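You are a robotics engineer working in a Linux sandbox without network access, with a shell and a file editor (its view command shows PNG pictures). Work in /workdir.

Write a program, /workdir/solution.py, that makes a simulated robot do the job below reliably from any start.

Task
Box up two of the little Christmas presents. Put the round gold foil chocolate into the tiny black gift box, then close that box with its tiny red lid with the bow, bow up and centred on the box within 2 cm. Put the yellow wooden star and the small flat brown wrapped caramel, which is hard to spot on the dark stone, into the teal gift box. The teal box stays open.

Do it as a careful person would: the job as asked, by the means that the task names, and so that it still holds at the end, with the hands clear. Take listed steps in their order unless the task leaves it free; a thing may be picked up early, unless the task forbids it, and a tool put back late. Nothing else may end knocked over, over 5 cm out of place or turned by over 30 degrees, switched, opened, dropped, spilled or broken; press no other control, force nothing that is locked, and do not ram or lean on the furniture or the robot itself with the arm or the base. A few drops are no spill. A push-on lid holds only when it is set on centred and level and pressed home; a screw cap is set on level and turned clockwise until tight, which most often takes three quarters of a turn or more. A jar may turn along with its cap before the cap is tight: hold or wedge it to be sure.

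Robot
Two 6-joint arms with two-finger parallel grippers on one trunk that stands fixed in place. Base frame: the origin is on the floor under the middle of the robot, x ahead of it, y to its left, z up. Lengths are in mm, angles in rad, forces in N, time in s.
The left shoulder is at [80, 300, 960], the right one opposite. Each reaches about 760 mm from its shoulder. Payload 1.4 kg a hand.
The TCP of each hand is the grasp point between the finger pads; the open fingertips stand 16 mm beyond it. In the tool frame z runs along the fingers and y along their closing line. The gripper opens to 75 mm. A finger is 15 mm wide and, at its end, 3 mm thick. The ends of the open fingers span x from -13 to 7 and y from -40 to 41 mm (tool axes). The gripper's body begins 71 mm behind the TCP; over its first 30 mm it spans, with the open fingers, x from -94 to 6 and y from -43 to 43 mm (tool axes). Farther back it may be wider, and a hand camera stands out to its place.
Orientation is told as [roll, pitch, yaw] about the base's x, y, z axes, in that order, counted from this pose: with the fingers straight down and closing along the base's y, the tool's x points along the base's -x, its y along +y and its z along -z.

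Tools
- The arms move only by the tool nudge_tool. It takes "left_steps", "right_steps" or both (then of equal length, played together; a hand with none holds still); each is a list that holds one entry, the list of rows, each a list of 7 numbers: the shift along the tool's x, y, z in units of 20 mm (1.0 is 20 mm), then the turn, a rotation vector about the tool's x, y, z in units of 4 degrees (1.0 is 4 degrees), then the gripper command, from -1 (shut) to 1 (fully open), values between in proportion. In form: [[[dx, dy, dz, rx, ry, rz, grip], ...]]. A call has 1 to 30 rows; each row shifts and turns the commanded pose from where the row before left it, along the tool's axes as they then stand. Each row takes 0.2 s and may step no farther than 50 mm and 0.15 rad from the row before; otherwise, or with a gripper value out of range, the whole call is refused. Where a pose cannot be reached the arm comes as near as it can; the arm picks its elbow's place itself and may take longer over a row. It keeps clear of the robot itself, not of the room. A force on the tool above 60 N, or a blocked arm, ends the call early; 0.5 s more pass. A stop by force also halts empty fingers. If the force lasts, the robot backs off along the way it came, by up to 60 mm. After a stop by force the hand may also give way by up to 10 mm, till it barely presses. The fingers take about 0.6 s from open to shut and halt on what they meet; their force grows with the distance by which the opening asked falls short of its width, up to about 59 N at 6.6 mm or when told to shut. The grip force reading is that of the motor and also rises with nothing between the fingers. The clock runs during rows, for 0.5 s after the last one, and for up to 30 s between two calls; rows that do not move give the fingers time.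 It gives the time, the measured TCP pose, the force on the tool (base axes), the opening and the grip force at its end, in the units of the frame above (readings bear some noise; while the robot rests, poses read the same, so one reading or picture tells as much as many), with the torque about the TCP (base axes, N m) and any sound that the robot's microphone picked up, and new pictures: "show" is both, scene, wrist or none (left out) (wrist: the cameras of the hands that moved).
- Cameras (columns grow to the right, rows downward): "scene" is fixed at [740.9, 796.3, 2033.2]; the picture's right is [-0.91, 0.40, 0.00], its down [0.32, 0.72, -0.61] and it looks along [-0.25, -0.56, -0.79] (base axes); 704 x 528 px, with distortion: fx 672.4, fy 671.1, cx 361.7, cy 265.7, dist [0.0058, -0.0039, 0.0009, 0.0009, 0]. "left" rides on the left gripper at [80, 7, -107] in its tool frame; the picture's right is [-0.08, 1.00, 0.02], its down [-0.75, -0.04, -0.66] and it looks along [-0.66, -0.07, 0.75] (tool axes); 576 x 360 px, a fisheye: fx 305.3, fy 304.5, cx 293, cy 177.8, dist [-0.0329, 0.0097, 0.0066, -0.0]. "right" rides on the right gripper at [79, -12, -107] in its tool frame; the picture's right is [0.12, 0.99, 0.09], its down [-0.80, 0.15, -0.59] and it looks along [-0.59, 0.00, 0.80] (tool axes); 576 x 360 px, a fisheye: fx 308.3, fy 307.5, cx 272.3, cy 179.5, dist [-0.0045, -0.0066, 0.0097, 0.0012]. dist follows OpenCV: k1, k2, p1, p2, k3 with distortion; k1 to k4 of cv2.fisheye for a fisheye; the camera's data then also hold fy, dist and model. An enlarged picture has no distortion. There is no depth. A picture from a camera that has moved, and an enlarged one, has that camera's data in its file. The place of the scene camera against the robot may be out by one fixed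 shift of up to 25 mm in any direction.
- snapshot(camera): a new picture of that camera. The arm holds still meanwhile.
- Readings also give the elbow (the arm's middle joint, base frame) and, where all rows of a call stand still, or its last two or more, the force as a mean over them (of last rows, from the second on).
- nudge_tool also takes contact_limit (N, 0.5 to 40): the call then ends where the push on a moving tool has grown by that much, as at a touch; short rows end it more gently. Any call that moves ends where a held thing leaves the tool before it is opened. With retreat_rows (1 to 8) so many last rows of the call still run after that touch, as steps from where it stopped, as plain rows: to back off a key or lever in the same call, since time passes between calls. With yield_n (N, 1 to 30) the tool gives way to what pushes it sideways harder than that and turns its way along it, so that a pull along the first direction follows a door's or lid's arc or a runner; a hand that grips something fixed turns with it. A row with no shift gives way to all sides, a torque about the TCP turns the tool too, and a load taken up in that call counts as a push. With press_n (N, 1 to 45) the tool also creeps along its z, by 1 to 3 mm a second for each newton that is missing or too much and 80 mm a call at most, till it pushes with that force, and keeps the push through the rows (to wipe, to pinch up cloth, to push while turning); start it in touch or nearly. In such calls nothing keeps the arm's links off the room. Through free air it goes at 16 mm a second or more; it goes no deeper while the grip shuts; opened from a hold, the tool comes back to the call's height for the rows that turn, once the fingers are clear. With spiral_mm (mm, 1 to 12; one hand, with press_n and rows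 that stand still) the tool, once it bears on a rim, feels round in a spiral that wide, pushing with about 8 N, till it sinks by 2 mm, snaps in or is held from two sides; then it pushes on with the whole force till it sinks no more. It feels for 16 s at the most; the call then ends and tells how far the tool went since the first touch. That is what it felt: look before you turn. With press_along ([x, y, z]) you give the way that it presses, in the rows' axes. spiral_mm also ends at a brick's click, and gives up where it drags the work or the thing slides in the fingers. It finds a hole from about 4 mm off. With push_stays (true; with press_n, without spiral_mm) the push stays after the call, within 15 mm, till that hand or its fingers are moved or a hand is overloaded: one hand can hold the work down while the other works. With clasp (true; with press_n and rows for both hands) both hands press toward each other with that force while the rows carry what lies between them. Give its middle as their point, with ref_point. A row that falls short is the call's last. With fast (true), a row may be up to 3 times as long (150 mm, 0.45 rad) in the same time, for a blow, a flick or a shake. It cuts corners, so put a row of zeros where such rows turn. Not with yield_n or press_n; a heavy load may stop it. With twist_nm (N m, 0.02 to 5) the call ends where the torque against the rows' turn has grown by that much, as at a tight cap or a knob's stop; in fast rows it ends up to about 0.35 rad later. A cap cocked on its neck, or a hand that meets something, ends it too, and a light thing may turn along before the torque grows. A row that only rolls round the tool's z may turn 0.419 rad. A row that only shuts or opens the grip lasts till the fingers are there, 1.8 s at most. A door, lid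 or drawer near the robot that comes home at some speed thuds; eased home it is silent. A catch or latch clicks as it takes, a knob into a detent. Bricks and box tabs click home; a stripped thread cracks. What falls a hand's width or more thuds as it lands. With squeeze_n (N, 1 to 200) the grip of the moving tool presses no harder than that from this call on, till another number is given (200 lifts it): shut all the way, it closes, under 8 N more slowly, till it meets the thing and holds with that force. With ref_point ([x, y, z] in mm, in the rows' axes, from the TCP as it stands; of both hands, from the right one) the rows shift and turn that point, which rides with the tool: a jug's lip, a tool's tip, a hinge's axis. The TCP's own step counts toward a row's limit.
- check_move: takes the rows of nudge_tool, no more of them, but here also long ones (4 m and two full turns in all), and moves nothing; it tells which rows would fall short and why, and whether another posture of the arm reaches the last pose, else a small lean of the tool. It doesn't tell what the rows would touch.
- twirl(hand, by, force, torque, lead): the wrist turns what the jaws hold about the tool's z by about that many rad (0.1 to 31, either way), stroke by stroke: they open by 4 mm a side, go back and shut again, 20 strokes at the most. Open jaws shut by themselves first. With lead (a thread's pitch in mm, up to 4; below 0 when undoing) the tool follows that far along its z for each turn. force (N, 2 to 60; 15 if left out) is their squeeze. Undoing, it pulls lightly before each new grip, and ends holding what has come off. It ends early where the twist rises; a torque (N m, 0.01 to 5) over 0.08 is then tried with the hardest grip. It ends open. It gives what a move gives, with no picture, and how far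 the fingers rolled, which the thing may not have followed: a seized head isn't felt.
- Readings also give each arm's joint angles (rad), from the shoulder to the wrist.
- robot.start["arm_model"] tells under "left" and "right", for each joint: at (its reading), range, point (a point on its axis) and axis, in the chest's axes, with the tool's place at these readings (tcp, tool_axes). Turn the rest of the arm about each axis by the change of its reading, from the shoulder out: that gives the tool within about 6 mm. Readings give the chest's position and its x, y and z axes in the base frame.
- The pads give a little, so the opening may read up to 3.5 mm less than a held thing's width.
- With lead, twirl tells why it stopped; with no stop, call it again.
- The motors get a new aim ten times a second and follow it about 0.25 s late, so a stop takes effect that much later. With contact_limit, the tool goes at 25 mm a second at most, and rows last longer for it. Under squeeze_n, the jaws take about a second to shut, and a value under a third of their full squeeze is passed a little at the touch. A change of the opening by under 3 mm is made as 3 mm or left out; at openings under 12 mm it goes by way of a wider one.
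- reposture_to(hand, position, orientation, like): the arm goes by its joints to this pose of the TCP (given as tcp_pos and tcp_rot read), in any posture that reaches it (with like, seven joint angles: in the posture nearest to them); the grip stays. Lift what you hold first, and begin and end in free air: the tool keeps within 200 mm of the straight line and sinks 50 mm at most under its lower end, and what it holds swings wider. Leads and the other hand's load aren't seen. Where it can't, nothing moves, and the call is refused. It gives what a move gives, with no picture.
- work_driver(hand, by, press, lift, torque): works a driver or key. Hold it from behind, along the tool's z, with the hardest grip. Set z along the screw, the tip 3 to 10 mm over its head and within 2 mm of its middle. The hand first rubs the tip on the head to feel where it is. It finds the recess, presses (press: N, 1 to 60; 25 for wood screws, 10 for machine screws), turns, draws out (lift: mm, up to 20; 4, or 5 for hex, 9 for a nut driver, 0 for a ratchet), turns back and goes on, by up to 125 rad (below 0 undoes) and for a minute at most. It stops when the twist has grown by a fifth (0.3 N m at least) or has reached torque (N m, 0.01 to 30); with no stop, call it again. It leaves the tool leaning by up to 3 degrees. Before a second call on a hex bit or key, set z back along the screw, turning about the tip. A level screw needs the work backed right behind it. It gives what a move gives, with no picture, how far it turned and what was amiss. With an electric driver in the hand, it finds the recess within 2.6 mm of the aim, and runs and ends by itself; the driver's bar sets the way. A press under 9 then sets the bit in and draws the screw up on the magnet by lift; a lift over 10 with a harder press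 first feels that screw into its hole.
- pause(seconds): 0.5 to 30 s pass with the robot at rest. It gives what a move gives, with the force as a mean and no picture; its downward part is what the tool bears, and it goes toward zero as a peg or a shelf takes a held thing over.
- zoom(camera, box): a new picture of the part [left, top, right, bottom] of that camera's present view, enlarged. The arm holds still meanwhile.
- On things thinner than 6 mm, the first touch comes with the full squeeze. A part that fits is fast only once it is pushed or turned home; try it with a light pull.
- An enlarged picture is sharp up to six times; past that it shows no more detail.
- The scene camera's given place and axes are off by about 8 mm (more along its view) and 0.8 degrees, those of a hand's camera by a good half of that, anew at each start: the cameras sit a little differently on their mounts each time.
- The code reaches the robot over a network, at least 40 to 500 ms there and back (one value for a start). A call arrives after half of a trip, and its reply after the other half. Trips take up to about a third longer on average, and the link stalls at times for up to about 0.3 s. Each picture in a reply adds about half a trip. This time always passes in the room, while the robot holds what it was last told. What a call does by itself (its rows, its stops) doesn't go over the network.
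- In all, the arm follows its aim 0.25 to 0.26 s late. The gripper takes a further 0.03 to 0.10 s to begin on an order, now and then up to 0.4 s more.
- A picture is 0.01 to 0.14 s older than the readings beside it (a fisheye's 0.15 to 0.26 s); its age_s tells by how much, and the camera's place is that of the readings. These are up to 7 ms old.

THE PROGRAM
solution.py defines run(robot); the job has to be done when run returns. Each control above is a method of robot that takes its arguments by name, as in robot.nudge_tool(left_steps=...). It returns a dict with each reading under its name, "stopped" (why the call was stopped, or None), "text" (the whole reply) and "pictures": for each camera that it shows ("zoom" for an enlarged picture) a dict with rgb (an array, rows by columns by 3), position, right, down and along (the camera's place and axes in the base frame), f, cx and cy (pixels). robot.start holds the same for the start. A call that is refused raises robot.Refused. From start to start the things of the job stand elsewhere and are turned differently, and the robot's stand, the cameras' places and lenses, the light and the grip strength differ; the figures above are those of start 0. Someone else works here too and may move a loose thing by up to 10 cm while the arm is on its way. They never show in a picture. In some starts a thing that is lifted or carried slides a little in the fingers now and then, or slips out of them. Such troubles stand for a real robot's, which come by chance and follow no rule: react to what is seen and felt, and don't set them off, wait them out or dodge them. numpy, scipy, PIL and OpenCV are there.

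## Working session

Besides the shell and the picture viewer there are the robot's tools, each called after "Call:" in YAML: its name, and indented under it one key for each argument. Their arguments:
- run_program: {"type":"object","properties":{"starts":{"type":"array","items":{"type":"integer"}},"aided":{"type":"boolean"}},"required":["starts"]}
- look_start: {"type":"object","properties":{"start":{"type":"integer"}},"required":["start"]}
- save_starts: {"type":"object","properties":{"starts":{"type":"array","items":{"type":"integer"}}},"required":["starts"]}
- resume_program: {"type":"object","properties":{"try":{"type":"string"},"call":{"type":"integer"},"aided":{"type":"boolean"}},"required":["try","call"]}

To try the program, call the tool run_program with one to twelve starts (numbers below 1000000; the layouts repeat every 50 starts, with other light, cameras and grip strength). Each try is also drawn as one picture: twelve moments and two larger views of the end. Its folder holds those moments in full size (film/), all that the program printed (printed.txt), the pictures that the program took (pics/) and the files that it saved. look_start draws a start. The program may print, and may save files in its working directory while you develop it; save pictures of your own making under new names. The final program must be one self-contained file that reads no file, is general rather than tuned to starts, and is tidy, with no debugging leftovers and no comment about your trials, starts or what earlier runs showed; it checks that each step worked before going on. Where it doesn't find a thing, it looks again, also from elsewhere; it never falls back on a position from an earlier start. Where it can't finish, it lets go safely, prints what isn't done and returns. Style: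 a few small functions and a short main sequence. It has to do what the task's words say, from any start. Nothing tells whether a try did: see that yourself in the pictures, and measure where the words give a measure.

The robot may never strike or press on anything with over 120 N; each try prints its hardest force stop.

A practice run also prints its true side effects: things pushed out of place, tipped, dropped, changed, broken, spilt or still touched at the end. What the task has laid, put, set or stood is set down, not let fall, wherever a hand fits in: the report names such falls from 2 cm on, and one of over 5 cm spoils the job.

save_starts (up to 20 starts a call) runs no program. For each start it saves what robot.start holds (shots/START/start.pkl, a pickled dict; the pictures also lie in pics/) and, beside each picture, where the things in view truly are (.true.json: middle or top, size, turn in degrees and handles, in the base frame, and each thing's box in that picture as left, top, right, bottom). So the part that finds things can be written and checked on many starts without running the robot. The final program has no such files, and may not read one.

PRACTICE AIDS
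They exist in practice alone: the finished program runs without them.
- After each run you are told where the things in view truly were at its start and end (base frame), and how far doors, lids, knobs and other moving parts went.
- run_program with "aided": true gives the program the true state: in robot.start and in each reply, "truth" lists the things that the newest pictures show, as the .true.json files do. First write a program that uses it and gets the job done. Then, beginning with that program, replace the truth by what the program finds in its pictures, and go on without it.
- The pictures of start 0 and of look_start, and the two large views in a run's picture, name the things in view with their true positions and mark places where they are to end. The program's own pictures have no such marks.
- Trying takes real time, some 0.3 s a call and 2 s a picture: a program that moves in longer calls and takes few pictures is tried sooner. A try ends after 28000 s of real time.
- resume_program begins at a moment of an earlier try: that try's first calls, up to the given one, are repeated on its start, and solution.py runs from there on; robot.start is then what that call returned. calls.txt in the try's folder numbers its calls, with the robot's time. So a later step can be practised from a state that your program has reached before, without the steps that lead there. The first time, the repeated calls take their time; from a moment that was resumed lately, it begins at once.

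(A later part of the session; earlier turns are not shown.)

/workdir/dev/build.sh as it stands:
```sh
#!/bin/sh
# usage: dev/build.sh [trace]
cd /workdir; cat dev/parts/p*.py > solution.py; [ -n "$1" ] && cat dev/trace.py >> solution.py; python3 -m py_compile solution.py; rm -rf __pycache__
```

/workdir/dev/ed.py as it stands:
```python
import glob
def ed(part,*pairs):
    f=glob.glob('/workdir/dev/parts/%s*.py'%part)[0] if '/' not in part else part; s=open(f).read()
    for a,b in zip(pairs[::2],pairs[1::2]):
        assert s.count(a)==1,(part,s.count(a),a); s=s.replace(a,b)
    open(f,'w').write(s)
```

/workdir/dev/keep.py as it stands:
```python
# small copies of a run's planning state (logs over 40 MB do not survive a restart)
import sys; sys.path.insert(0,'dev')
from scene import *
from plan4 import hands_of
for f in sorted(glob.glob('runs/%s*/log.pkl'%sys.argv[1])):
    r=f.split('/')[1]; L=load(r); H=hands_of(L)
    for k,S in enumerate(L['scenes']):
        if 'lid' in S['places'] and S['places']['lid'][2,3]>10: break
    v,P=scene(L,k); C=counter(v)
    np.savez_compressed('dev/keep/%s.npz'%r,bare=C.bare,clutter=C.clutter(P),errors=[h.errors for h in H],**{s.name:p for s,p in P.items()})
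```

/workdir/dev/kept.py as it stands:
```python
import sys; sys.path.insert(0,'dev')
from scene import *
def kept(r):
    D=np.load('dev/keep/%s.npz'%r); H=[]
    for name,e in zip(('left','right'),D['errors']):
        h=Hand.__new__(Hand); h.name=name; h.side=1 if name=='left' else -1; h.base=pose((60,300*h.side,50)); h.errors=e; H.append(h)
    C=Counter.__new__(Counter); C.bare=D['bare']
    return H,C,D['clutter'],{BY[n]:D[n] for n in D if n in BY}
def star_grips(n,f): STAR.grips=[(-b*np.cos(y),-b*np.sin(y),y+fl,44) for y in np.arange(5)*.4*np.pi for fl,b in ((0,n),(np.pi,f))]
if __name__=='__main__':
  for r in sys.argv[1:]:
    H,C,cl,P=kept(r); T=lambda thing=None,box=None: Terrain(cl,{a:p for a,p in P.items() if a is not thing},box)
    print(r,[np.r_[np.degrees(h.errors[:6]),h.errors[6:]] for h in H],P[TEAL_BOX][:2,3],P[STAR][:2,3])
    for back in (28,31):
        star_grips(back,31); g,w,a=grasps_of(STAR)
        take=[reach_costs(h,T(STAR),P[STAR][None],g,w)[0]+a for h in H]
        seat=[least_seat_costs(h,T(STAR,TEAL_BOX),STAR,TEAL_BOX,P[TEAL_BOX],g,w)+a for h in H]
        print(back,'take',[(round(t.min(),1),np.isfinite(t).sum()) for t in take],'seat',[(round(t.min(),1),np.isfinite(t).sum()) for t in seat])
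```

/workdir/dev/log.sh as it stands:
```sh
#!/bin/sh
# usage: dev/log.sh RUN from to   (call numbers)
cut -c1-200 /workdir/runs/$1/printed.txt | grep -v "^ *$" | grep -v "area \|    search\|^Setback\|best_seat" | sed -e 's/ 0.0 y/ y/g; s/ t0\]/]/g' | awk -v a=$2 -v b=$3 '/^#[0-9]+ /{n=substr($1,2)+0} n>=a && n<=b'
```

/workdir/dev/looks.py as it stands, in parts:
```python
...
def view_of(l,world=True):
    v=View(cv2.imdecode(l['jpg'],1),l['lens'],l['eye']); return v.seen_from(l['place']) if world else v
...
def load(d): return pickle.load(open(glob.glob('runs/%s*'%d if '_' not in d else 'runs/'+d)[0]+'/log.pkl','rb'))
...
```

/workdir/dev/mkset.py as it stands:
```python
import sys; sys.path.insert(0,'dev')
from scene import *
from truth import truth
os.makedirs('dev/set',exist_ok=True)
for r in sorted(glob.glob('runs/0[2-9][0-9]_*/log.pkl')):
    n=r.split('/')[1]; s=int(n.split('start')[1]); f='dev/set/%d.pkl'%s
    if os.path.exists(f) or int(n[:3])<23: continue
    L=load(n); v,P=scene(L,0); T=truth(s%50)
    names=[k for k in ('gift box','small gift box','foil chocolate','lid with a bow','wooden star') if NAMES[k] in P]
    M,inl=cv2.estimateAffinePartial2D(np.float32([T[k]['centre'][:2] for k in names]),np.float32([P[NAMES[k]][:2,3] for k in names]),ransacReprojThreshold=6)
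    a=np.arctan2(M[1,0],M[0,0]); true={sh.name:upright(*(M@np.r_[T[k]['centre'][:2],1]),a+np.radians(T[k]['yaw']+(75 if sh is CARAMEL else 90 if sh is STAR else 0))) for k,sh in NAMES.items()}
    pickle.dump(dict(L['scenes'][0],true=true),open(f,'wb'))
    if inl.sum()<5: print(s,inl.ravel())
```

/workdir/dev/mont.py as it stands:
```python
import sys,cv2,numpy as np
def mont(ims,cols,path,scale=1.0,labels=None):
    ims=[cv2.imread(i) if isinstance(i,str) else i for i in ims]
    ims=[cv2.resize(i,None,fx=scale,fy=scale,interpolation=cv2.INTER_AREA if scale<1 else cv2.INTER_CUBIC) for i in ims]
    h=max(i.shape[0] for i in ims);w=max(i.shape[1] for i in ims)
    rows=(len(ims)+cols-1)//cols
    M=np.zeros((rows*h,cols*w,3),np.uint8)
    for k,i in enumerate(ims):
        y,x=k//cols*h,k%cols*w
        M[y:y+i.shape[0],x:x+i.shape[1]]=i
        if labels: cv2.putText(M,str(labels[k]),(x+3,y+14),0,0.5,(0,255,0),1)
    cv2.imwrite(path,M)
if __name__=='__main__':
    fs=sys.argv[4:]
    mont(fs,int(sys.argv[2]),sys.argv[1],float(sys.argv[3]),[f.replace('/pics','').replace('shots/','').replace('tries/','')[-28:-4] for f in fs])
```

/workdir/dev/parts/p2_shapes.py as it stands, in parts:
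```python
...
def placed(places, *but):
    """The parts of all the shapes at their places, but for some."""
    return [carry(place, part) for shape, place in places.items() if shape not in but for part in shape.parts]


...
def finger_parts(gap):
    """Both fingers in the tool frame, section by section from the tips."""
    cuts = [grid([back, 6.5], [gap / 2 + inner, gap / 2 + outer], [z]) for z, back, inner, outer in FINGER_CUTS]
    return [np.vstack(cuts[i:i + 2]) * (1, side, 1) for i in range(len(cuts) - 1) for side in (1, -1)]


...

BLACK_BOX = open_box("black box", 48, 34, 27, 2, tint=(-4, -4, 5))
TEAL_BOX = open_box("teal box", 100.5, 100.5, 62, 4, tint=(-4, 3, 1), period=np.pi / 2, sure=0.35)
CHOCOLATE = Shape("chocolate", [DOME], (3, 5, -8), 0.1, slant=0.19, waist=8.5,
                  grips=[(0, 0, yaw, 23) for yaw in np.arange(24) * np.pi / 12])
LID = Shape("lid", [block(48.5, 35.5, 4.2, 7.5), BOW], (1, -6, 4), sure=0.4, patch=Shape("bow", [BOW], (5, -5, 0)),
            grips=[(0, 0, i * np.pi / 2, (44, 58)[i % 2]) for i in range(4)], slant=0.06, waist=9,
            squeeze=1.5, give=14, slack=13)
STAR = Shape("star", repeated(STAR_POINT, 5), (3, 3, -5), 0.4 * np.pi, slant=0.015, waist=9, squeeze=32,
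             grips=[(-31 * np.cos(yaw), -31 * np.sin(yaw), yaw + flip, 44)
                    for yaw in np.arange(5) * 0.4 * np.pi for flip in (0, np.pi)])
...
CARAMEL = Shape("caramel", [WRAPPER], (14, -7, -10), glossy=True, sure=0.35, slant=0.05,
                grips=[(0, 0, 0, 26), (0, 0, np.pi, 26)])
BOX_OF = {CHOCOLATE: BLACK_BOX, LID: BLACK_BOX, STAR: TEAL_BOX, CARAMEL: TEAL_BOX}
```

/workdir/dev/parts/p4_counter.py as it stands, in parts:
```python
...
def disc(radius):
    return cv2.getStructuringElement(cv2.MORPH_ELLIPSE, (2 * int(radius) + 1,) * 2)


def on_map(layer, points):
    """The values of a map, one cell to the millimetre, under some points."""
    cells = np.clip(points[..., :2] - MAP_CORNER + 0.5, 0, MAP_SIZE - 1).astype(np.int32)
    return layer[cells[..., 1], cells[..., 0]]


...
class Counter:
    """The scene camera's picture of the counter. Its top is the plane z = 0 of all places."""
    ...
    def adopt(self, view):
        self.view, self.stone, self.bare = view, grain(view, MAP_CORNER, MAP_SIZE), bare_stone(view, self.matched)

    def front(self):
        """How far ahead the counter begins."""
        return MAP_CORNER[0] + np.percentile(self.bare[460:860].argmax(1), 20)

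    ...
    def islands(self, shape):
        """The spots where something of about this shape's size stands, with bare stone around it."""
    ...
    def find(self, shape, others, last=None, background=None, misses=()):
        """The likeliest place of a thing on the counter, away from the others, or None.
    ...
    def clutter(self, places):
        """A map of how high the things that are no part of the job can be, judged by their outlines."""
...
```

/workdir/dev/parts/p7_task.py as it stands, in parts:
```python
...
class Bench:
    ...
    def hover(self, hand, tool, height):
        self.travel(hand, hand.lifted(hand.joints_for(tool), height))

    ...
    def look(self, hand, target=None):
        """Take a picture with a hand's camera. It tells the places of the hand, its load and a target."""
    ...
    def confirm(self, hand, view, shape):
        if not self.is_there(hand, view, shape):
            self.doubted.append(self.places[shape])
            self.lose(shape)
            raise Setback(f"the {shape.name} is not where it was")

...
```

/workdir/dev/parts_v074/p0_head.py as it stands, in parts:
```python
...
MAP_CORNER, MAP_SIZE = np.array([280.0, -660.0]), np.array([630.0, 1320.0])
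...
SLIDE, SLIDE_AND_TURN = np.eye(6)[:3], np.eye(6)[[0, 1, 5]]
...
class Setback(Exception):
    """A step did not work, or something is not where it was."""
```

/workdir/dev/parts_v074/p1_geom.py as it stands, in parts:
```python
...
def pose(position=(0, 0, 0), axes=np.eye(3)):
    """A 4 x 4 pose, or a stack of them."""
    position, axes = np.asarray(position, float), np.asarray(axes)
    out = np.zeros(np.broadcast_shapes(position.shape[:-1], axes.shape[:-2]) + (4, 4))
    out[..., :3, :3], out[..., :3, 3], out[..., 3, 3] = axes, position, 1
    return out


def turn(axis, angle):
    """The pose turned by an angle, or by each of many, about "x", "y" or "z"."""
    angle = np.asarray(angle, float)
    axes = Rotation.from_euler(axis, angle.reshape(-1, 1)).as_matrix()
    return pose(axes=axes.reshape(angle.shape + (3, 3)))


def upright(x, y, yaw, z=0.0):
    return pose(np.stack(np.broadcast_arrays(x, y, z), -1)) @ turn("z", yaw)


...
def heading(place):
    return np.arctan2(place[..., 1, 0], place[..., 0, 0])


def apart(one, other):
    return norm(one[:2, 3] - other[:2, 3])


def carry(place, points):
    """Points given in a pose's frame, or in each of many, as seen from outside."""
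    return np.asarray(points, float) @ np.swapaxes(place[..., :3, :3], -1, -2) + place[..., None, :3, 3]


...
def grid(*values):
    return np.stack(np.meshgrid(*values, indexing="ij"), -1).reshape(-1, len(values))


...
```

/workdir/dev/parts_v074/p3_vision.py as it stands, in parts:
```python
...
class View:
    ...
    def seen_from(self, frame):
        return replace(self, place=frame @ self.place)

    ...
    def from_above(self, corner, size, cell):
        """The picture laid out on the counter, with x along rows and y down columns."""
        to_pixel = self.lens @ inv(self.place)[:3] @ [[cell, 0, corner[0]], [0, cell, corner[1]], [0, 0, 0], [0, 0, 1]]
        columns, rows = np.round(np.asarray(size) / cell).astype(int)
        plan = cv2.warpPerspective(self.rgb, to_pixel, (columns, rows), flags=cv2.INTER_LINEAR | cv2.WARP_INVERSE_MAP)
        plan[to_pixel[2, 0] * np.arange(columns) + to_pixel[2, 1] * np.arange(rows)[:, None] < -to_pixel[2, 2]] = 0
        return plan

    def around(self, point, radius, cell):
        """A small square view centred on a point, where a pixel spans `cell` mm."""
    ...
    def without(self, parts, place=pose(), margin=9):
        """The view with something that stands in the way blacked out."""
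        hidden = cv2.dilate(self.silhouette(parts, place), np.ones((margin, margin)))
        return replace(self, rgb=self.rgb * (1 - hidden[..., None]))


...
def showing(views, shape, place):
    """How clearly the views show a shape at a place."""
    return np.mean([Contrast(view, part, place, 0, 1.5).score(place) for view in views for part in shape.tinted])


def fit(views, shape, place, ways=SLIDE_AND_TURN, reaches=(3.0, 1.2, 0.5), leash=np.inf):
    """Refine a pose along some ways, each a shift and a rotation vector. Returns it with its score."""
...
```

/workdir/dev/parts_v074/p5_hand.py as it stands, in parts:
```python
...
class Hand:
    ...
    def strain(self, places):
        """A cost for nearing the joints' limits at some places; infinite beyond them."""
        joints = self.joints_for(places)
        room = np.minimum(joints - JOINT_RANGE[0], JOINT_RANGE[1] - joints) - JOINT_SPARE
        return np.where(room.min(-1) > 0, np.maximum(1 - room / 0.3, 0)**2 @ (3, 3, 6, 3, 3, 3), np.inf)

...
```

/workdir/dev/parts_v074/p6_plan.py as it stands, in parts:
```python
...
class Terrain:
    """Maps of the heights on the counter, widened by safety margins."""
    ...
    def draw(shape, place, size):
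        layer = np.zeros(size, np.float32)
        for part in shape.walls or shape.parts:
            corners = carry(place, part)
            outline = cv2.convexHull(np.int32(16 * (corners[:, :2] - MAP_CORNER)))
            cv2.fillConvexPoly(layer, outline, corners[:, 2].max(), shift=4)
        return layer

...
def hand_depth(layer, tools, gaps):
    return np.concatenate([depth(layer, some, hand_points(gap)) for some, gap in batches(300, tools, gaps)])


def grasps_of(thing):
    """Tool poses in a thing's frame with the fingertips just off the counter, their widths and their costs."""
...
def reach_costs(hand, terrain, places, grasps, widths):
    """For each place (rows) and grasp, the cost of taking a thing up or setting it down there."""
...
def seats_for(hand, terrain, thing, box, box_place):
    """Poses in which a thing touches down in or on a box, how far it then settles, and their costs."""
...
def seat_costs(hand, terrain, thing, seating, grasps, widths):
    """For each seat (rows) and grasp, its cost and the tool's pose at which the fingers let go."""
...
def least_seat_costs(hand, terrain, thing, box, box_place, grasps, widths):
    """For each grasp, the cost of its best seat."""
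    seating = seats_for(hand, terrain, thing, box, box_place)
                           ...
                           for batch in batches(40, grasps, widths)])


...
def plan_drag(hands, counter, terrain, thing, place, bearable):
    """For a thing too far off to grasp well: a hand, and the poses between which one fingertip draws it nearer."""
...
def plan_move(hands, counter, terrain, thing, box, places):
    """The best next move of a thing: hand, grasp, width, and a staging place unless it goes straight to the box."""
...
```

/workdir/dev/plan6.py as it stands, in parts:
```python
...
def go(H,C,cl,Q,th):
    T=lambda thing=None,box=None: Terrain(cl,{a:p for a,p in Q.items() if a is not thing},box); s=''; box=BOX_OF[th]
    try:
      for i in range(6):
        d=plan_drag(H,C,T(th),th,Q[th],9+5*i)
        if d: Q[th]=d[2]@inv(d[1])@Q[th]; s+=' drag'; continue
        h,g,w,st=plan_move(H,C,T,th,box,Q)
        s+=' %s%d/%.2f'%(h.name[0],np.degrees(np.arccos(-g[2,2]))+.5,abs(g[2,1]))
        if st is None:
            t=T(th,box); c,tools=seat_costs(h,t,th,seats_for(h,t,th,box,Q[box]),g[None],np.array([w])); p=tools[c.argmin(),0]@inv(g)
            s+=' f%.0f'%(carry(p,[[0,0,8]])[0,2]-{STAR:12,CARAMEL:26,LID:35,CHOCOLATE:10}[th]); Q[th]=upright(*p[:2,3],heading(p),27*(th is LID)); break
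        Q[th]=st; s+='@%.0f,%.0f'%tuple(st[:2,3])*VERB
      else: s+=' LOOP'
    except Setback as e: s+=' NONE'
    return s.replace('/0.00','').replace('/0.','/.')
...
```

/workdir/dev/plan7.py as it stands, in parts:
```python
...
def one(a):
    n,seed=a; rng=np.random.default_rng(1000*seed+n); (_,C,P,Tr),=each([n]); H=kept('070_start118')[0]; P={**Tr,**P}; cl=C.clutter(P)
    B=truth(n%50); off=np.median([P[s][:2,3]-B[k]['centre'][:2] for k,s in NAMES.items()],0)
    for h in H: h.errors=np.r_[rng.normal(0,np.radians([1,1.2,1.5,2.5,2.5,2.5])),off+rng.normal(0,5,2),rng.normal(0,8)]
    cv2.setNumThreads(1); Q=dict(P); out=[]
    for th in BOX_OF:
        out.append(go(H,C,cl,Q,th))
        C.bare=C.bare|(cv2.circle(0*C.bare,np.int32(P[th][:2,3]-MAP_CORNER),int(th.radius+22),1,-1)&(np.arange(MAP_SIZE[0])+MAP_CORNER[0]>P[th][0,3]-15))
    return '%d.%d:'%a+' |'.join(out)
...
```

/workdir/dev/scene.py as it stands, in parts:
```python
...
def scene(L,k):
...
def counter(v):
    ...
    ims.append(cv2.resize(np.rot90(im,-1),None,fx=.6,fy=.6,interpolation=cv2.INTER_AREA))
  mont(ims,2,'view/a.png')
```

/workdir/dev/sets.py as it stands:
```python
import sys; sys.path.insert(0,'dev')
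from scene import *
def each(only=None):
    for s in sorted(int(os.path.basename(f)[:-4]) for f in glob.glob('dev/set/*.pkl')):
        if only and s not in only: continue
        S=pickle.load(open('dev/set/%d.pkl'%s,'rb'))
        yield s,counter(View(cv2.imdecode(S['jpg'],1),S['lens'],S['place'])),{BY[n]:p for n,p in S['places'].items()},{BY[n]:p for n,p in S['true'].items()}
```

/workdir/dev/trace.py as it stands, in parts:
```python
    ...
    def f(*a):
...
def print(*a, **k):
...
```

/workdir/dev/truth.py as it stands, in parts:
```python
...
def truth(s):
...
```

```bash
cd /workdir; python3 dev/keep.py 080; python3 dev/mkset.py; ls dev/set | wc -l; dev/log.sh 080_start95 40 140 | cut -c1-170 | grep -v "^      look" ; python3 - <<'E'
import sys; sys.path.insert(0,'dev')
from scene import *
L=load('080_start95'); ims=[]
v,P=scene(L,0)
def crop(v,p,txt):
    a=v.around(p[:3,3]+(0,0,12),60,0.3); im=gam(a.rgb); draw(im,a,BLACK_BOX.parts,p,(0,255,0)); im=im.copy(); cv2.putText(im,txt,(2,14),0,.5,(255,255,255)); ims.append(im)
crop(v,P[BLACK_BOX],'scene')
for i,l in enumerate(L['looks']):
    if l['hand']=='right' and (l['tag'] in('seat','release') or i in (13,14)):
        p=l.get('places',{}).get('black box',P[BLACK_BOX]); print(i,l['tag'],l['load'],p[:2,3],np.degrees(heading(p)))
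        crop(view_of(l),p,str(i))
mont(ims[:12],4,'view/a.png')
E
```

```text
129 [0 1 1 1 1]
162 [1 0 1 1 1]
56
#46 take_stock .
  stock teal box[722.3 106.5 y55] star[506.4 378.5 y61] lid[602.3 -159.2 y163] black box[646.4 -414.7 y74] chocolate[532.1 -177.4 y58] caramel[512.8 226.6 y105 t
    plan_move (left right) . . chocolate black box . -> (right [-1.7 6.4 19.3 y105 t41] 23 None)
#56 pick . right chocolate [-1.7 6.4 19.3 y105 t41] 23
    confirm chocolate () wrist 0.75
    confirm chocolate () wrist 0.73
#65 touch_down . right [525.3 -175.7 19.3 y163 t41]
    grip 0.0 -> gap 22.1 force 12.7 [524.2 -176.0 18.1 y163 t41]
#73 seat . right black box
    confirm black box 0.812 wrist 0.22
    confirm black box () wrist 0.44
#86 touch_down . right [636.9 -417.2 33.6 y167 t41]
#90 release . right 5 51.6
    grip 28.0 -> gap 28.2 force 0.1 [641.0 -418.1 43.7 y166 t43]
#95 take_stock .
  stock teal box[722.6 106.9 y55] star[506.5 378.5 y62] lid[602.5 -159.2 y166] black box[646.4 -414.4 y74] chocolate*[648.6 -420.8 y62] caramel[512.4 226.5 y106 
    plan_move (left right) . . lid black box . -> (right [0.0 7.9 17.7 y90 t54] 58 None)
#105 pick . right lid [0.0 7.9 17.7 y90 t54] 58
    confirm lid () wrist 0.64
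    confirm lid () wrist 0.61
#112 touch_down . right [600.6 -166.9 17.7 y-104 t54]
    grip 0.0 -> gap 52.7 force 2.6 [602.4 -164.8 16.7 y-104 t55]
    grip 52.7 -> gap 52.4 force 1.1 [602.4 -164.8 16.7 y-104 t55]
#120 seat . right black box
    confirm black box 0.87 wrist 0.17
    confirm black box 0.663 wrist 0.38
#128 touch_down . right [640.6 -412.6 43.8 y164 t54]
#133 release . right 13 39
    grip 71.0 -> gap 71.4 force 0.1 [641.0 -412.0 43.5 y164 t54]
#139 take_stock .
  stock teal box[722.3 106.5 y55] star[506.4 378.5 y61] lid*[645.6 -415.8 27.0 y78] black box[646.5 -414.2 y74] chocolate*[648.6 -420.8 y62] caramel[513.3 223.9 y107
    plan_move (left right) . . star teal box . -> (left [19.7 -14.3 19.3 y144 t41] 44 None)
13  None [ 646.4 -414.7] 74.37547918759265
14  None [ 646.4 -414.7] 74.37547918759265
22 seat chocolate [ 646.4 -414.7] 74.37547918759265
23 seat chocolate [ 644.7 -416. ] 79.02242241107005
24 seat chocolate [ 644.8 -415.6] 78.46194404823405
25 seat chocolate [ 644.3 -417.6] 80.56345330818286
26 seat chocolate [ 644.8 -418.5] 78.40851397789146
27 seat chocolate [ 644.4 -418.8] 77.29265084818574
33 seat lid [ 646.4 -414.4] 74.06897839455769
34 seat lid [ 646.1 -414.8] 74.3910395523796
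35 seat lid [ 646.5 -414.2] 74.36528633736903
36 release None [ 646.5 -414.2] 74.36528633736903Traceback (most recent call last):
  File "/workdir/dev/mkset.py", line 8, in <module>
    L=load(n); v,P=scene(L,0); T=truth(s%50)
                   ~~~~~^^^^^
  File "/workdir/dev/scene.py", line 4, in scene
    S=L['scenes'][k]; return View(cv2.imdecode(S['jpg'],1),S['lens'],S['place']),{BY[n]:p for n,p in S['places'].items()}
      ~~~~~~~~~~~^^^
IndexError: list index out of range
```

View /workdir/view/a.png

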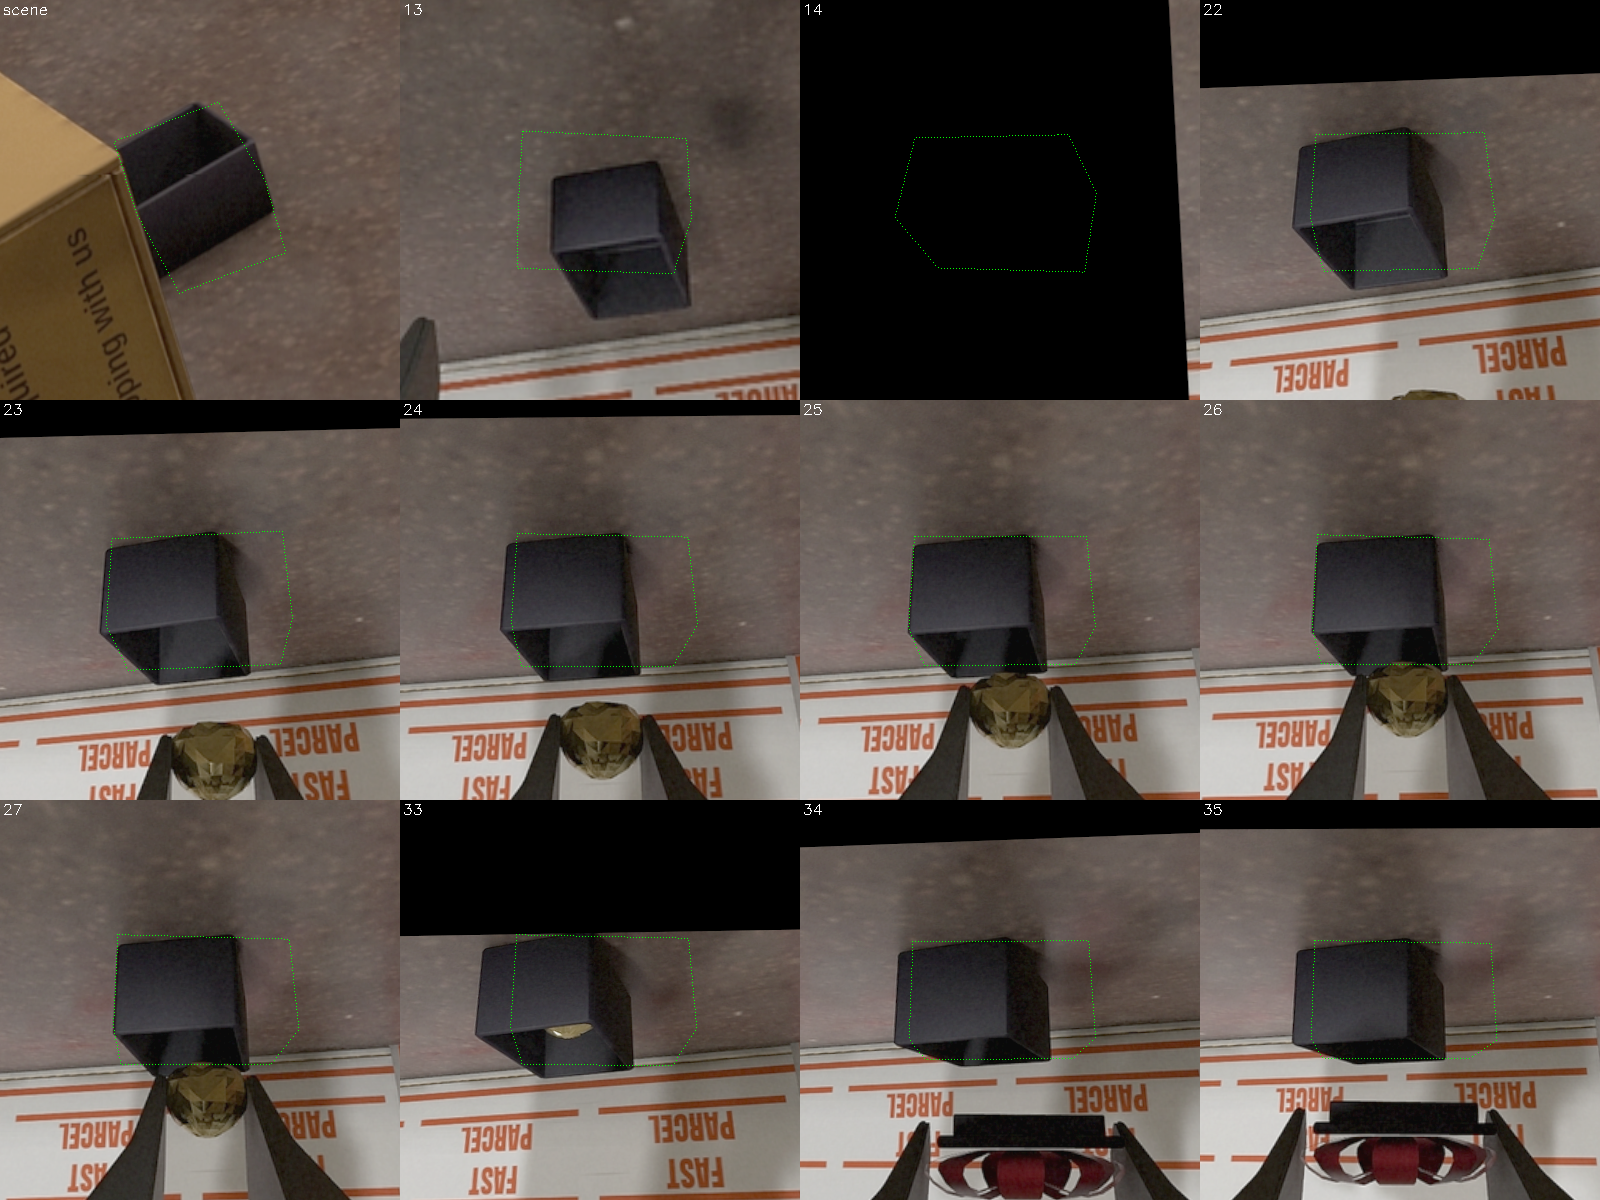

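```bash
cd /workdir && sed -i "s/    L=load(n); v,P=scene(L,0); T=truth(s%50)/    L=load(n)\n    if not L['scenes'] or int(n[:3]) in (66,68,72): continue\n    v,P=scene(L,0); T=truth(s%50)/" dev/mkset.py && python3 dev/mkset.py; ls dev/set | wc -l; cat dev/lib.py | head -20; cat > dev/reor.py <<'E'
import sys,time; sys.path.insert(0,'dev')
from scene import *
from multiprocessing import Pool
def one(r):
    cv2.setNumThreads(1); L=load(r); out=[]
    for i,l in enumerate(L['looks']):
        if l['tag'] in('pick','seat') and L['looks'][i-1]['tag']!=l['tag'] and 'places' in l:
            k=max(j for j,S in enumerate(L['scenes']) if S['n']<=l['n']); v,_=scene(L,k); P={BY[n]:p for n,p in l['places'].items() if n in BY}
            s=BOX_OF[BY[l['load']]] if l['load'] else min((t for t in BOX_OF if t in P),key=lambda t:apart(P[t],l['place']))
            if s.glossy or s is CHOCOLATE or s not in P: continue
            g=view_of(l,False).without(finger_parts(l['gap']))
            if l['load']: g=g.without(BY[l['load']].parts,l['hold'],21)
            w=g.seen_from(l['place']); ins=[t for t in BOX_OF if t in P and BOX_OF[t] is s and apart(P[t],P[s])<25]
            views=[v.without(placed(P,s,*ins),margin=3),w]; t=time.time()
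            F=[fit(views,s,P[s]@turn('z',y),leash=40) for y in np.arange(4)*s.period/4]
            b=max(F,key=lambda f:f[1]); dy=np.degrees((heading(b[0])-heading(F[0][0])+s.period/2)%s.period-s.period/2)
            out.append((r,i,s.name,showing([w],s,P[s]),F[0][1],b[1]-F[0][1],dy,apart(b[0],P[s]),showing([w],s,b[0]),time.time()-t))
    return out
if __name__=='__main__':
    R=sum(Pool(2).map(one,[p.split('/')[1] for p in sorted(glob.glob('runs/0[78]*/log.pkl')) if '072' not in p],1),[])
    print(len(R),np.mean([r[-1] for r in R]))
    for r in R:
        if r[5]>0.02 or abs(r[6])>12 or r[3]<0.3: print('%s %d %s wrist %.2f both %.2f gain %.2f dyaw %.0f d %.0f wrist %.2f'%r[:-1])
E
dev/build.sh; python3 dev/reor.py
```

```text
239 [1 1 1 1]
310 [1 1 1 1]
311 [0 1 1 1 1]
45 [1 0 1 1 1]
90 [0 1 1 1 1]
93 [1 1 1 1]
95 [1 0 1 1 1]
112
import glob,pickle,sys,time,os
for _f in sorted(glob.glob('/workdir/dev/parts/p*.py')): exec(compile(open(_f).read(),_f,'exec'))
from mont import mont
np.set_printoptions(suppress=True,precision=1,linewidth=170)
NAMES={'foil chocolate':CHOCOLATE,'small gift box':BLACK_BOX,'lid with a bow':LID,'wooden star':STAR,'wrapped caramel':CARAMEL,'gift box':TEAL_BOX}
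def gam(a): return np.ascontiguousarray((255*(np.nan_to_num(a[...,::-1]).clip(0,255)/255.)**0.6).astype(np.uint8))
def show(view,shape,place,radius=None,px=200):
    radius=radius or norm(shape.size)*0.6
    v=view.around(carry(place,shape.corners).mean(0),radius,2*radius/px); im=gam(v.rgb)
    c,_=cv2.findContours(v.silhouette(shape.parts,place),cv2.RETR_EXTERNAL,cv2.CHAIN_APPROX_NONE)
    for k in c: im[k[::3,0,1],k[::3,0,0]]=(0,255,0)
    return im
432 0.2698719771923842
070_start136 49 teal box wrist 0.17 both 0.39 gain 0.00 dyaw -0 d 1 wrist 0.23
070_start136 57 teal box wrist 0.17 both 0.42 gain 0.05 dyaw 1 d 4 wrist 0.59
070_start152 50 teal box wrist 0.29 both 0.52 gain 0.00 dyaw 0 d 1 wrist 0.33
070_start167 24 lid wrist -0.01 both 0.32 gain 0.00 dyaw 0 d 1 wrist -0.01
070_start167 57 teal box wrist 0.17 both 0.51 gain 0.01 dyaw 2 d 2 wrist 0.30
070_start202 57 teal box wrist 0.19 both 0.43 gain 0.00 dyaw -0 d 0 wrist 0.21
070_start202 65 teal box wrist 0.22 both 0.48 gain 0.01 dyaw -0 d 2 wrist 0.45
070_start237 39 teal box wrist 0.24 both 0.49 gain 0.00 dyaw 0 d 0 wrist 0.25
070_start239 70 teal box wrist 0.14 both 0.40 gain 0.00 dyaw -0 d 1 wrist 0.14
070_start272 51 teal box wrist 0.22 both 0.47 gain 0.00 dyaw 0 d 0 wrist 0.22
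070_start280 43 teal box wrist 0.05 both 0.36 gain 0.00 dyaw -0 d 0 wrist 0.05
070_start281 64 teal box wrist 0.00 both 0.39 gain 0.00 dyaw 0 d 0 wrist 0.00
071_start268 64 teal box wrist 0.00 both 0.37 gain 0.00 dyaw 0 d 0 wrist 0.00
071_start322 43 star wrist 0.02 both 0.43 gain 0.00 dyaw -0 d 0 wrist 0.03
071_start322 57 teal box wrist 0.27 both 0.49 gain 0.00 dyaw 0 d 0 wrist 0.27
073_start268 32 lid wrist -0.01 both 0.32 gain 0.00 dyaw 0 d 0 wrist 0.01
073_start268 77 teal box wrist 0.13 both 0.44 gain 0.00 dyaw -0 d 0 wrist 0.13
073_start303 47 teal box wrist 0.20 both 0.43 gain 0.00 dyaw -0 d 0 wrist 0.20
073_start305 59 star wrist 0.00 both 0.43 gain 0.00 dyaw 0 d 0 wrist 0.00
073_start305 82 teal box wrist 0.26 both 0.54 gain 0.00 dyaw 0 d 0 wrist 0.27
073_start307 39 teal box wrist 0.25 both 0.53 gain 0.00 dyaw 0 d 1 wrist 0.30
073_start307 49 teal box wrist 0.26 both 0.56 gain 0.00 dyaw 0 d 2 wrist 0.41
073_start310 57 teal box wrist 0.21 both 0.42 gain 0.00 dyaw 0 d 0 wrist 0.21
073_start311 43 teal box wrist 0.23 both 0.43 gain 0.01 dyaw -0 d 0 wrist 0.24
073_start311 51 teal box wrist 0.30 both 0.50 gain 0.00 dyaw 0 d 2 wrist 0.47
073_start313 45 teal box wrist 0.03 both 0.33 gain 0.01 dyaw -0 d 0 wrist 0.05
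073_start320 40 teal box wrist 0.23 both 0.51 gain 0.02 dyaw -0 d 1 wrist 0.27
073_start323 56 teal box wrist 0.23 both 0.50 gain 0.00 dyaw -0 d 0 wrist 0.23
073_start328 63 teal box wrist 0.27 both 0.53 gain 0.00 dyaw 0 d 0 wrist 0.29
074_start273 28 lid wrist 0.01 both 0.33 gain 0.00 dyaw 0 d 0 wrist 0.01
074_start273 62 teal box wrist 0.18 both 0.46 gain 0.00 dyaw 0 d 0 wrist 0.18
074_start273 88 teal box wrist 0.29 both 0.50 gain 0.00 dyaw -0 d 2 wrist 0.38
074_start280 44 teal box wrist 0.00 both 0.34 gain 0.00 dyaw 0 d 0 wrist 0.00
074_start310 41 star wrist 0.19 both 0.82 gain 0.00 dyaw -0 d 9 wrist 0.86
074_start310 47 teal box wrist 0.14 both 0.39 gain 0.00 dyaw 0 d 0 wrist 0.14
074_start323 56 teal box wrist 0.22 both 0.51 gain 0.00 dyaw 0 d 0 wrist 0.24
074_start330 41 teal box wrist 0.00 both 0.37 gain 0.00 dyaw 0 d 0 wrist 0.00
074_start330 49 teal box wrist 0.25 both 0.49 gain 0.00 dyaw -0 d 0 wrist 0.25
075_start352 48 teal box wrist 0.14 both 0.44 gain 0.00 dyaw -0 d 0 wrist 0.14
075_start352 56 teal box wrist 0.26 both 0.53 gain 0.00 dyaw 0 d 0 wrist 0.35
075_start356 52 teal box wrist 0.28 both 0.51 gain 0.00 dyaw 0 d 0 wrist 0.31
075_start356 61 teal box wrist 0.16 both 0.44 gain 0.00 dyaw 0 d 0 wrist 0.16
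075_start359 24 lid wrist -0.01 both 0.32 gain 0.00 dyaw 0 d 0 wrist -0.01
075_start362 45 teal box wrist 0.18 both 0.41 gain 0.00 dyaw -0 d 1 wrist 0.22
075_start362 53 teal box wrist 0.26 both 0.51 gain 0.00 dyaw -0 d 3 wrist 0.44
075_start365 39 teal box wrist 0.21 both 0.48 gain 0.00 dyaw -0 d 3 wrist 0.44
075_start367 52 teal box wrist 0.03 both 0.44 gain 0.00 dyaw -0 d 2 wrist 0.13
075_start369 61 teal box wrist 0.00 both 0.37 gain 0.00 dyaw 0 d 0 wrist 0.00
075_start371 48 teal box wrist -0.00 both 0.35 gain 0.00 dyaw -0 d 0 wrist 0.00
075_start374 39 teal box wrist 0.19 both 0.52 gain 0.00 dyaw 0 d 4 wrist 0.55
075_start379 40 teal box wrist 0.28 both 0.47 gain 0.00 dyaw 0 d 0 wrist 0.28
077_start40 66 teal box wrist 0.02 both 0.32 gain 0.00 dyaw 0 d 0 wrist 0.02
077_start40 74 teal box wrist 0.27 both 0.44 gain 0.00 dyaw -0 d 0 wrist 0.26
077_start45 23 black box wrist 0.26 both 0.39 gain 0.21 dyaw 88 d 9 wrist 0.67
077_start45 31 teal box wrist 0.00 both 0.35 gain 0.00 dyaw -0 d 0 wrist 0.00
077_start45 41 teal box wrist 0.29 both 0.46 gain 0.03 dyaw 0 d 1 wrist 0.33
077_start46 40 teal box wrist 0.17 both 0.58 gain 0.00 dyaw 0 d 2 wrist 0.37
080_start90 68 teal box wrist 0.14 both 0.49 gain 0.01 dyaw -0 d 3 wrist 0.39
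080_start90 85 teal box wrist 0.20 both 0.44 gain 0.01 dyaw 0 d 0 wrist 0.21
080_start94 50 teal box wrist 0.20 both 0.45 gain 0.00 dyaw 0 d 0 wrist 0.20
080_start95 22 black box wrist 0.22 both 0.44 gain 0.17 dyaw -80 d 10 wrist 0.73
080_start95 33 black box wrist 0.17 both 0.37 gain 0.19 dyaw -83 d 11 wrist 0.78
080_start95 44 teal box wrist 0.14 both 0.41 gain 0.00 dyaw 0 d 0 wrist 0.16
080_start96 47 teal box wrist 0.25 both 0.54 gain 0.00 dyaw 0 d 2 wrist 0.43
080_start96 55 teal box wrist 0.53 both 0.57 gain 0.07 dyaw 1 d 3 wrist 0.73
080_start98 57 teal box wrist 0.07 both 0.35 gain 0.00 dyaw 0 d 0 wrist 0.08
080_start99 53 teal box wrist 0.21 both 0.46 gain 0.00 dyaw 0 d 0 wrist 0.21
```

```bash
cd /workdir && python3 - <<'E'
import sys; sys.path.insert(0,'dev')
from ed import ed
ed('p7','''        if target and not target.glossy:
            overhead = self.counter.view.without(placed(self.places, target, *self.packed), margin=3)
            ways = SLIDE[:2] if target is CHOCOLATE else SLIDE_AND_TURN
            self.places[target] = fit([overhead, view], target, self.places[target], ways, leash=20)[0]
        return view
''','''        if target and not target.glossy:
            self.places[target] = self.refit(view, target)[0]
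        return view

    def refit(self, view, shape, yaw=0.0, leash=20):
        """A thing's place and its score, from a hand's view together with the scene camera's."""
        overhead = self.counter.view.without(placed(self.places, shape, *self.packed), margin=3)
        ways = SLIDE[:2] if shape is CHOCOLATE else SLIDE_AND_TURN
        return fit([overhead, view], shape, self.places[shape] @ turn("z", yaw), ways, leash=leash)
''','''    def lose(self, shape):''','''    def check(self, hand, shape):
        """See that a thing is at its place, and turned as it seemed: the scene camera errs if it is partly hidden."""
        view = self.look(hand)
        self.confirm(hand, view, shape)
        if shape in (BLACK_BOX, LID):
            fits = [self.refit(view, shape, yaw, leash=40) for yaw in np.arange(4) * shape.period / 4]
            place, score = max(fits, key=lambda found: found[1])
            if score > fits[0][1] + 0.1:
                self.places[shape] = self.corrected[shape] = place
                raise Setback(f"the {shape.name} is turned another way than it seemed")

    def lose(self, shape):''',
'''        self.hover(hand, self.places[thing] @ grasp, 60)
        self.confirm(hand, self.look(hand), thing)''','''        self.hover(hand, self.places[thing] @ grasp, 60)
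        self.check(hand, thing)''',
'''        self.hover(hand, start, 60)
        self.confirm(hand, self.look(hand), thing)''','''        self.hover(hand, start, 60)
        self.check(hand, thing)''',
'''        self.confirm(hand, self.look(hand), box)''','''        self.check(hand, box)''',
'''        self.places = {}
''','''        self.places, self.corrected = {}, {}
''',
'''lost against the room
        return place''','''lost against the room
        if place is not None and shape in self.corrected and apart(place, self.corrected[shape]) < 20:
            return self.corrected[shape]
        return place''')
E
cat > dev/find5.py <<'E'
import sys,glob,builtins; sys.path.insert(0,'dev')
from sets import *
from multiprocessing import Pool
G=Counter.find.__globals__
rec={}
def mx(*a,**k):
    if 'key' in k: rec['l']=sorted([(k['key'](f),f) for f in a[0]],key=lambda x:-x[0])
    return builtins.max(*a,**k)
G['max']=mx
def one(n):
    cv2.setNumThreads(1); (_,C,P,T),=each([n]); others={}; o=str(n)
    if n%50 in (21,24): C.matched=grid(range(int(C.front())+40,560,15),range(100,300,15),[0]); C.adopt(C.view)
    for shape in (TEAL_BOX, STAR, LID, BLACK_BOX, CHOCOLATE, CARAMEL):
        t=T[shape]; rec['l']=[]; p=C.find(shape,others)
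        good=[m for m,f in rec['l'] if apart(f[0],t)<15]; bad=[(m,f[0]) for m,f in rec['l'] if apart(f[0],t)>=30]
        m=builtins.max(good,default=0)-(bad[0][0] if bad else 0)
        if m<0.15 or apart(p,t)>7: o+=' | %s d%.0f m %.2f'%(shape.name,-1 if p is None else apart(p,t),m)+(' @%.0f,%.0f'%tuple(bad[0][1][:2,3]) if bad and m<.15 else '')
        if p is not None: others[shape]=p
    return o
if __name__=='__main__':
    N=list(map(int,sys.argv[1:])) or sorted((int(os.path.basename(f)[:-4]) for f in glob.glob('dev/set/*.pkl')),key=lambda n:(n%50,n))
    for s in Pool(2).imap(one,N):
        if '|' in s: print(s,flush=True)
E
time python3 dev/find5.py
```

```text
5 | caramel d7 m 0.60
8 | teal box d56 m -0.74 @514,237
310 | star d-1 m 0.00
311 | teal box d86 m -0.97 @558,130
162 | black box d55 m -1.14 @474,-244
15 | caramel d5 m 0.13 @799,244
115 | caramel d11 m 0.42
177 | caramel d30 m -0.07 @768,-328
129 | teal box d65 m -0.85 @585,28
33 | teal box d86 m -0.94 @638,141
39 | teal box d94 m -1.11 @619,73 | caramel d6 m 0.11 @823,272
239 | black box d-1 m 0.00
90 | teal box d87 m -0.88 @641,111
91 | caramel d9 m 0.35
93 | star d-1 m 0.00
45 | black box d11 m 0.26
95 | black box d11 m 0.75
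real	4m48.299s
user	9m20.240s
sys	0m2.785s
```

```bash
cd /workdir && python3 - <<'E'
import sys; sys.path.insert(0,'dev')
from sets import *
ims=[]
for n,s in ((93,STAR),(310,STAR),(239,BLACK_BOX),(177,CARAMEL)):
    (_,C,P,T),=each([n]); t=T[s]; c=t[:2,3]-100
    im=gam(C.view.from_above(c,(200,200),1)); o=np.int32(c-MAP_CORNER); b=np.pad(C.bare,100)[o[1]+100:o[1]+300,o[0]+100:o[0]+300]
    im[cv2.morphologyEx(b,cv2.MORPH_GRADIENT,disc(1))>0]=(0,255,0); sp=C.islands(s)
    print(n,t[:2,3],fit([C.view],s,t)[1],norm(sp-t[:2,3],axis=1).min())
    ims.append(cv2.resize(im,(380,380)))
mont(ims,4,'view/a.png')
E
grep -c . runs/076_start40/calls.txt; grep -n "SETBACK\|look_around\|  stock" runs/080_start93/printed.txt | cut -c1-220 | head
```

```text
93 [481.9 413.5] 0.5364506849602088 71.72929066006641
310 [496.2 312.8] 0.783578098410427 15.934415567658863
239 [522.6 295.6] 0.6454947849489608 7.423689991318008
177 [549.6 124.8] 0.3750016954210069 0.855098653567719
398
14:  stock teal box[528.5 255.8 0.0 y19 t0] lid[524.8 -279.3 0.0 y134 t0] black box[697.1 -106.2 0.0 y71 t0] chocolate[560.7 -76.5 0.0 y3 t0] caramel[589.0 -17.5 0.0 y130 t0]
47:  stock teal box[528.5 256.0 0.0 y19 t0] lid[524.7 -279.3 0.0 y135 t0] black box[697.9 -107.1 0.0 y72 t0] chocolate*[696.3 -106.2 0.0 y10 t0] caramel[589.8 -17.8 0.0 y130 t0]
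84:  stock teal box[528.5 255.7 0.0 y18 t0] lid*[694.4 -106.4 27.0 y52 t0] black box[696.4 -106.0 0.0 y66 t0] chocolate*[696.3 -106.2 0.0 y10 t0] caramel[588.2 -18.1 0.0 y132 t0]
85:#137 look_around . star
128:  stock teal box[528.5 256.0 0.0 y19 t0] star*[526.7 256.0 0.0 y19 t0] lid*[694.6 -106.3 27.0 y54 t0] black box[696.4 -106.0 0.0 y66 t0] chocolate*[696.3 -106.2 0.0 y10 t0] caramel[589.5 -17.7 0.0 y132 t0]
158:  stock teal box[528.5 256.0 0.0 y19 t0] star*[526.7 256.0 0.0 y19 t0] lid*[694.4 -106.3 27.0 y52 t0] black box[696.4 -106.0 0.0 y66 t0] chocolate*[696.3 -106.2 0.0 y10 t0] caramel*[526.1 256.2 0.0 y153 t0]
```

View /workdir/view/a.png

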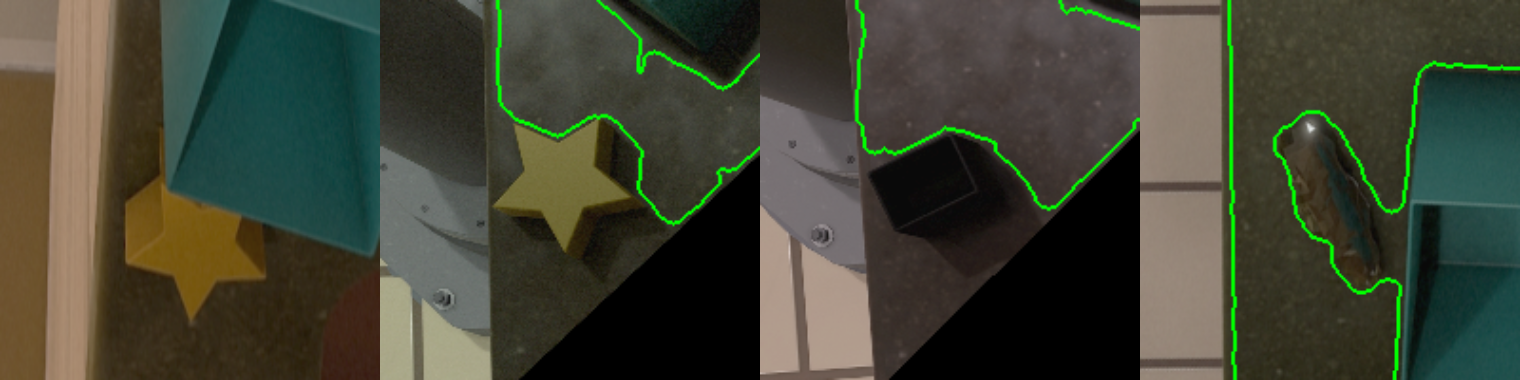

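```bash
cd /workdir && cat > dev/plan8.py <<'E'
# planner stress with one thing moved by someone; prints the stuck cases and saves them in dev/stuck/
import sys; sys.path.insert(0,'dev')
from kept import *
from sets import each
from truth import truth
from multiprocessing import Pool
def case(n,seed):
    rng=np.random.default_rng(1000*seed+n); (_,C,P,Tr),=each([n]); H=kept('070_start118')[0]; P={**Tr,**P}
    if n%50==45: P[BLACK_BOX]=Tr[BLACK_BOX]
    cl=C.clutter(P); B=truth(n%50); off=np.median([P[s][:2,3]-B[k]['centre'][:2] for k,s in NAMES.items()],0)
    for h in H: h.errors=np.r_[rng.normal(0,np.radians([1,1.2,1.5,2.5,2.5,2.5])),off+rng.normal(0,5,2),rng.normal(0,8)]
    top=cv2.fillConvexPoly(0*C.bare,cv2.convexHull(cv2.findNonZero(C.bare)),1); C.empty=top&(cl==0)
    who=[TEAL_BOX,TEAL_BOX,TEAL_BOX,BLACK_BOX,CHOCOLATE,LID,STAR,CARAMEL][rng.integers(8)]
    block_=cv2.dilate(np.uint8((Terrain(cl,{a:p for a,p in P.items() if a is not who}).tight>0)|(C.empty==0)),disc(10))
    for _ in range(200):
        a=rng.uniform(0,7); q=pose(rng.uniform(50,100)*np.r_[np.cos(a),np.sin(a),0])@P[who]
        if not on_map(block_,carry(q,who.skin)).any() and min(norm(q[:2,3]-off-h.base[:2,3]) for h in H)<700: P[who]=q; break
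    rebare(C,P); return H,C,cl,P,who
def rebare(C,P):
    v=replace(C.view,rgb=np.ones_like(C.view.rgb)).without(placed(P),margin=15); C.bare=C.empty&v.from_above(MAP_CORNER,MAP_SIZE,1).all(2)
def go(H,C,cl,Q,th):
    T=lambda thing=None,box=None: Terrain(cl,{a:p for a,p in Q.items() if a is not thing},box); s=''; box=BOX_OF[th]
    for i in range(7):
        rebare(C,Q); d=plan_drag(H,C,T(th),th,Q[th],9+5*i)
        if d: Q[th]=d[2]@inv(d[1])@Q[th]; s+=' drag'; continue
        try: plan=plan_move(H,C,T,th,box,Q)
        except Setback: plan=None
        if plan is None:
            d=plan_shove(H,C,T,th,Q[th]) if 'plan_shove' in globals() else None
            if d: Q[th]=pose((d[2]-d[1])[:3,3]*.8)@Q[th]; s+=' SHOVE'; continue
            g,w,a=grasps_of(th); take=np.min([reach_costs(h,T(th),Q[th][None],g,w) for h in H]); free=np.min([h.strain(Q[th]@g) for h in H])
            seat=np.min([least_seat_costs(h,T(th,box),th,box,Q[box],g,w) for h in H])
            return s+' NONE(take %.0f free %.0f seat %.0f r %.0f box r %.0f)'%(take,free,seat,*[min(apart(pose(h.errors[6:])@h.base,Q[k]) for h in H) for k in (th,box)])
        h,g,w,st=plan; s+=' %s%d'%(h.name[0],np.degrees(np.arccos(-g[2,2]))+.5)
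        if st is None:
            t=T(th,box); c,tools=seat_costs(h,t,th,seats_for(h,t,th,box,Q[box]),g[None],np.array([w])); p=tools[c.argmin(),0]@inv(g)
            f=carry(p,[[0,0,8]])[0,2]-{STAR:12,CARAMEL:26,LID:35,CHOCOLATE:10}[th]; hit=hand_depth(t.tight,tools[c.argmin()],np.array([w]))[0]
            Q[th]=upright(*p[:2,3],heading(p),27*(th is LID)); return s+(' FALL%.0f'%f)*int(f>20)+(' HIT%.0f'%hit)*int(hit>8)
        Q[th]=st
    return s+' LOOP'
def one(a):
    cv2.setNumThreads(1); H,C,cl,P,who=case(*a)
    return '%d.%d %s:'%(*a,who.name)+' |'.join([go(H,C,cl,P,th) for th in BOX_OF])
if __name__=='__main__':
    N={}
    for f in sorted(glob.glob('dev/set/*.pkl')): n=int(os.path.basename(f)[:-4]); N[n%50]=n
    A=[tuple(map(int,k.split('.'))) for k in sys.argv[1:] if '.' in k] or [(N[n],int(k)) for k in sys.argv[1:] for n in sorted(N)]
    for s in Pool(2).imap(one,A):
        if any(c.isupper() for c in s) or len(A)<40: print(s,flush=True)
    print('cases',len(A))
E
OMP_NUM_THREADS=1 OPENBLAS_NUM_THREADS=1 python3 dev/plan8.py 1 2 3 4 > dev/plan8.txt 2>&1; cat dev/plan8.txt
```

```text
Still running in the background as job /tmp/bash_jobs.1000/acaae5443066 (pid 5753).
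```

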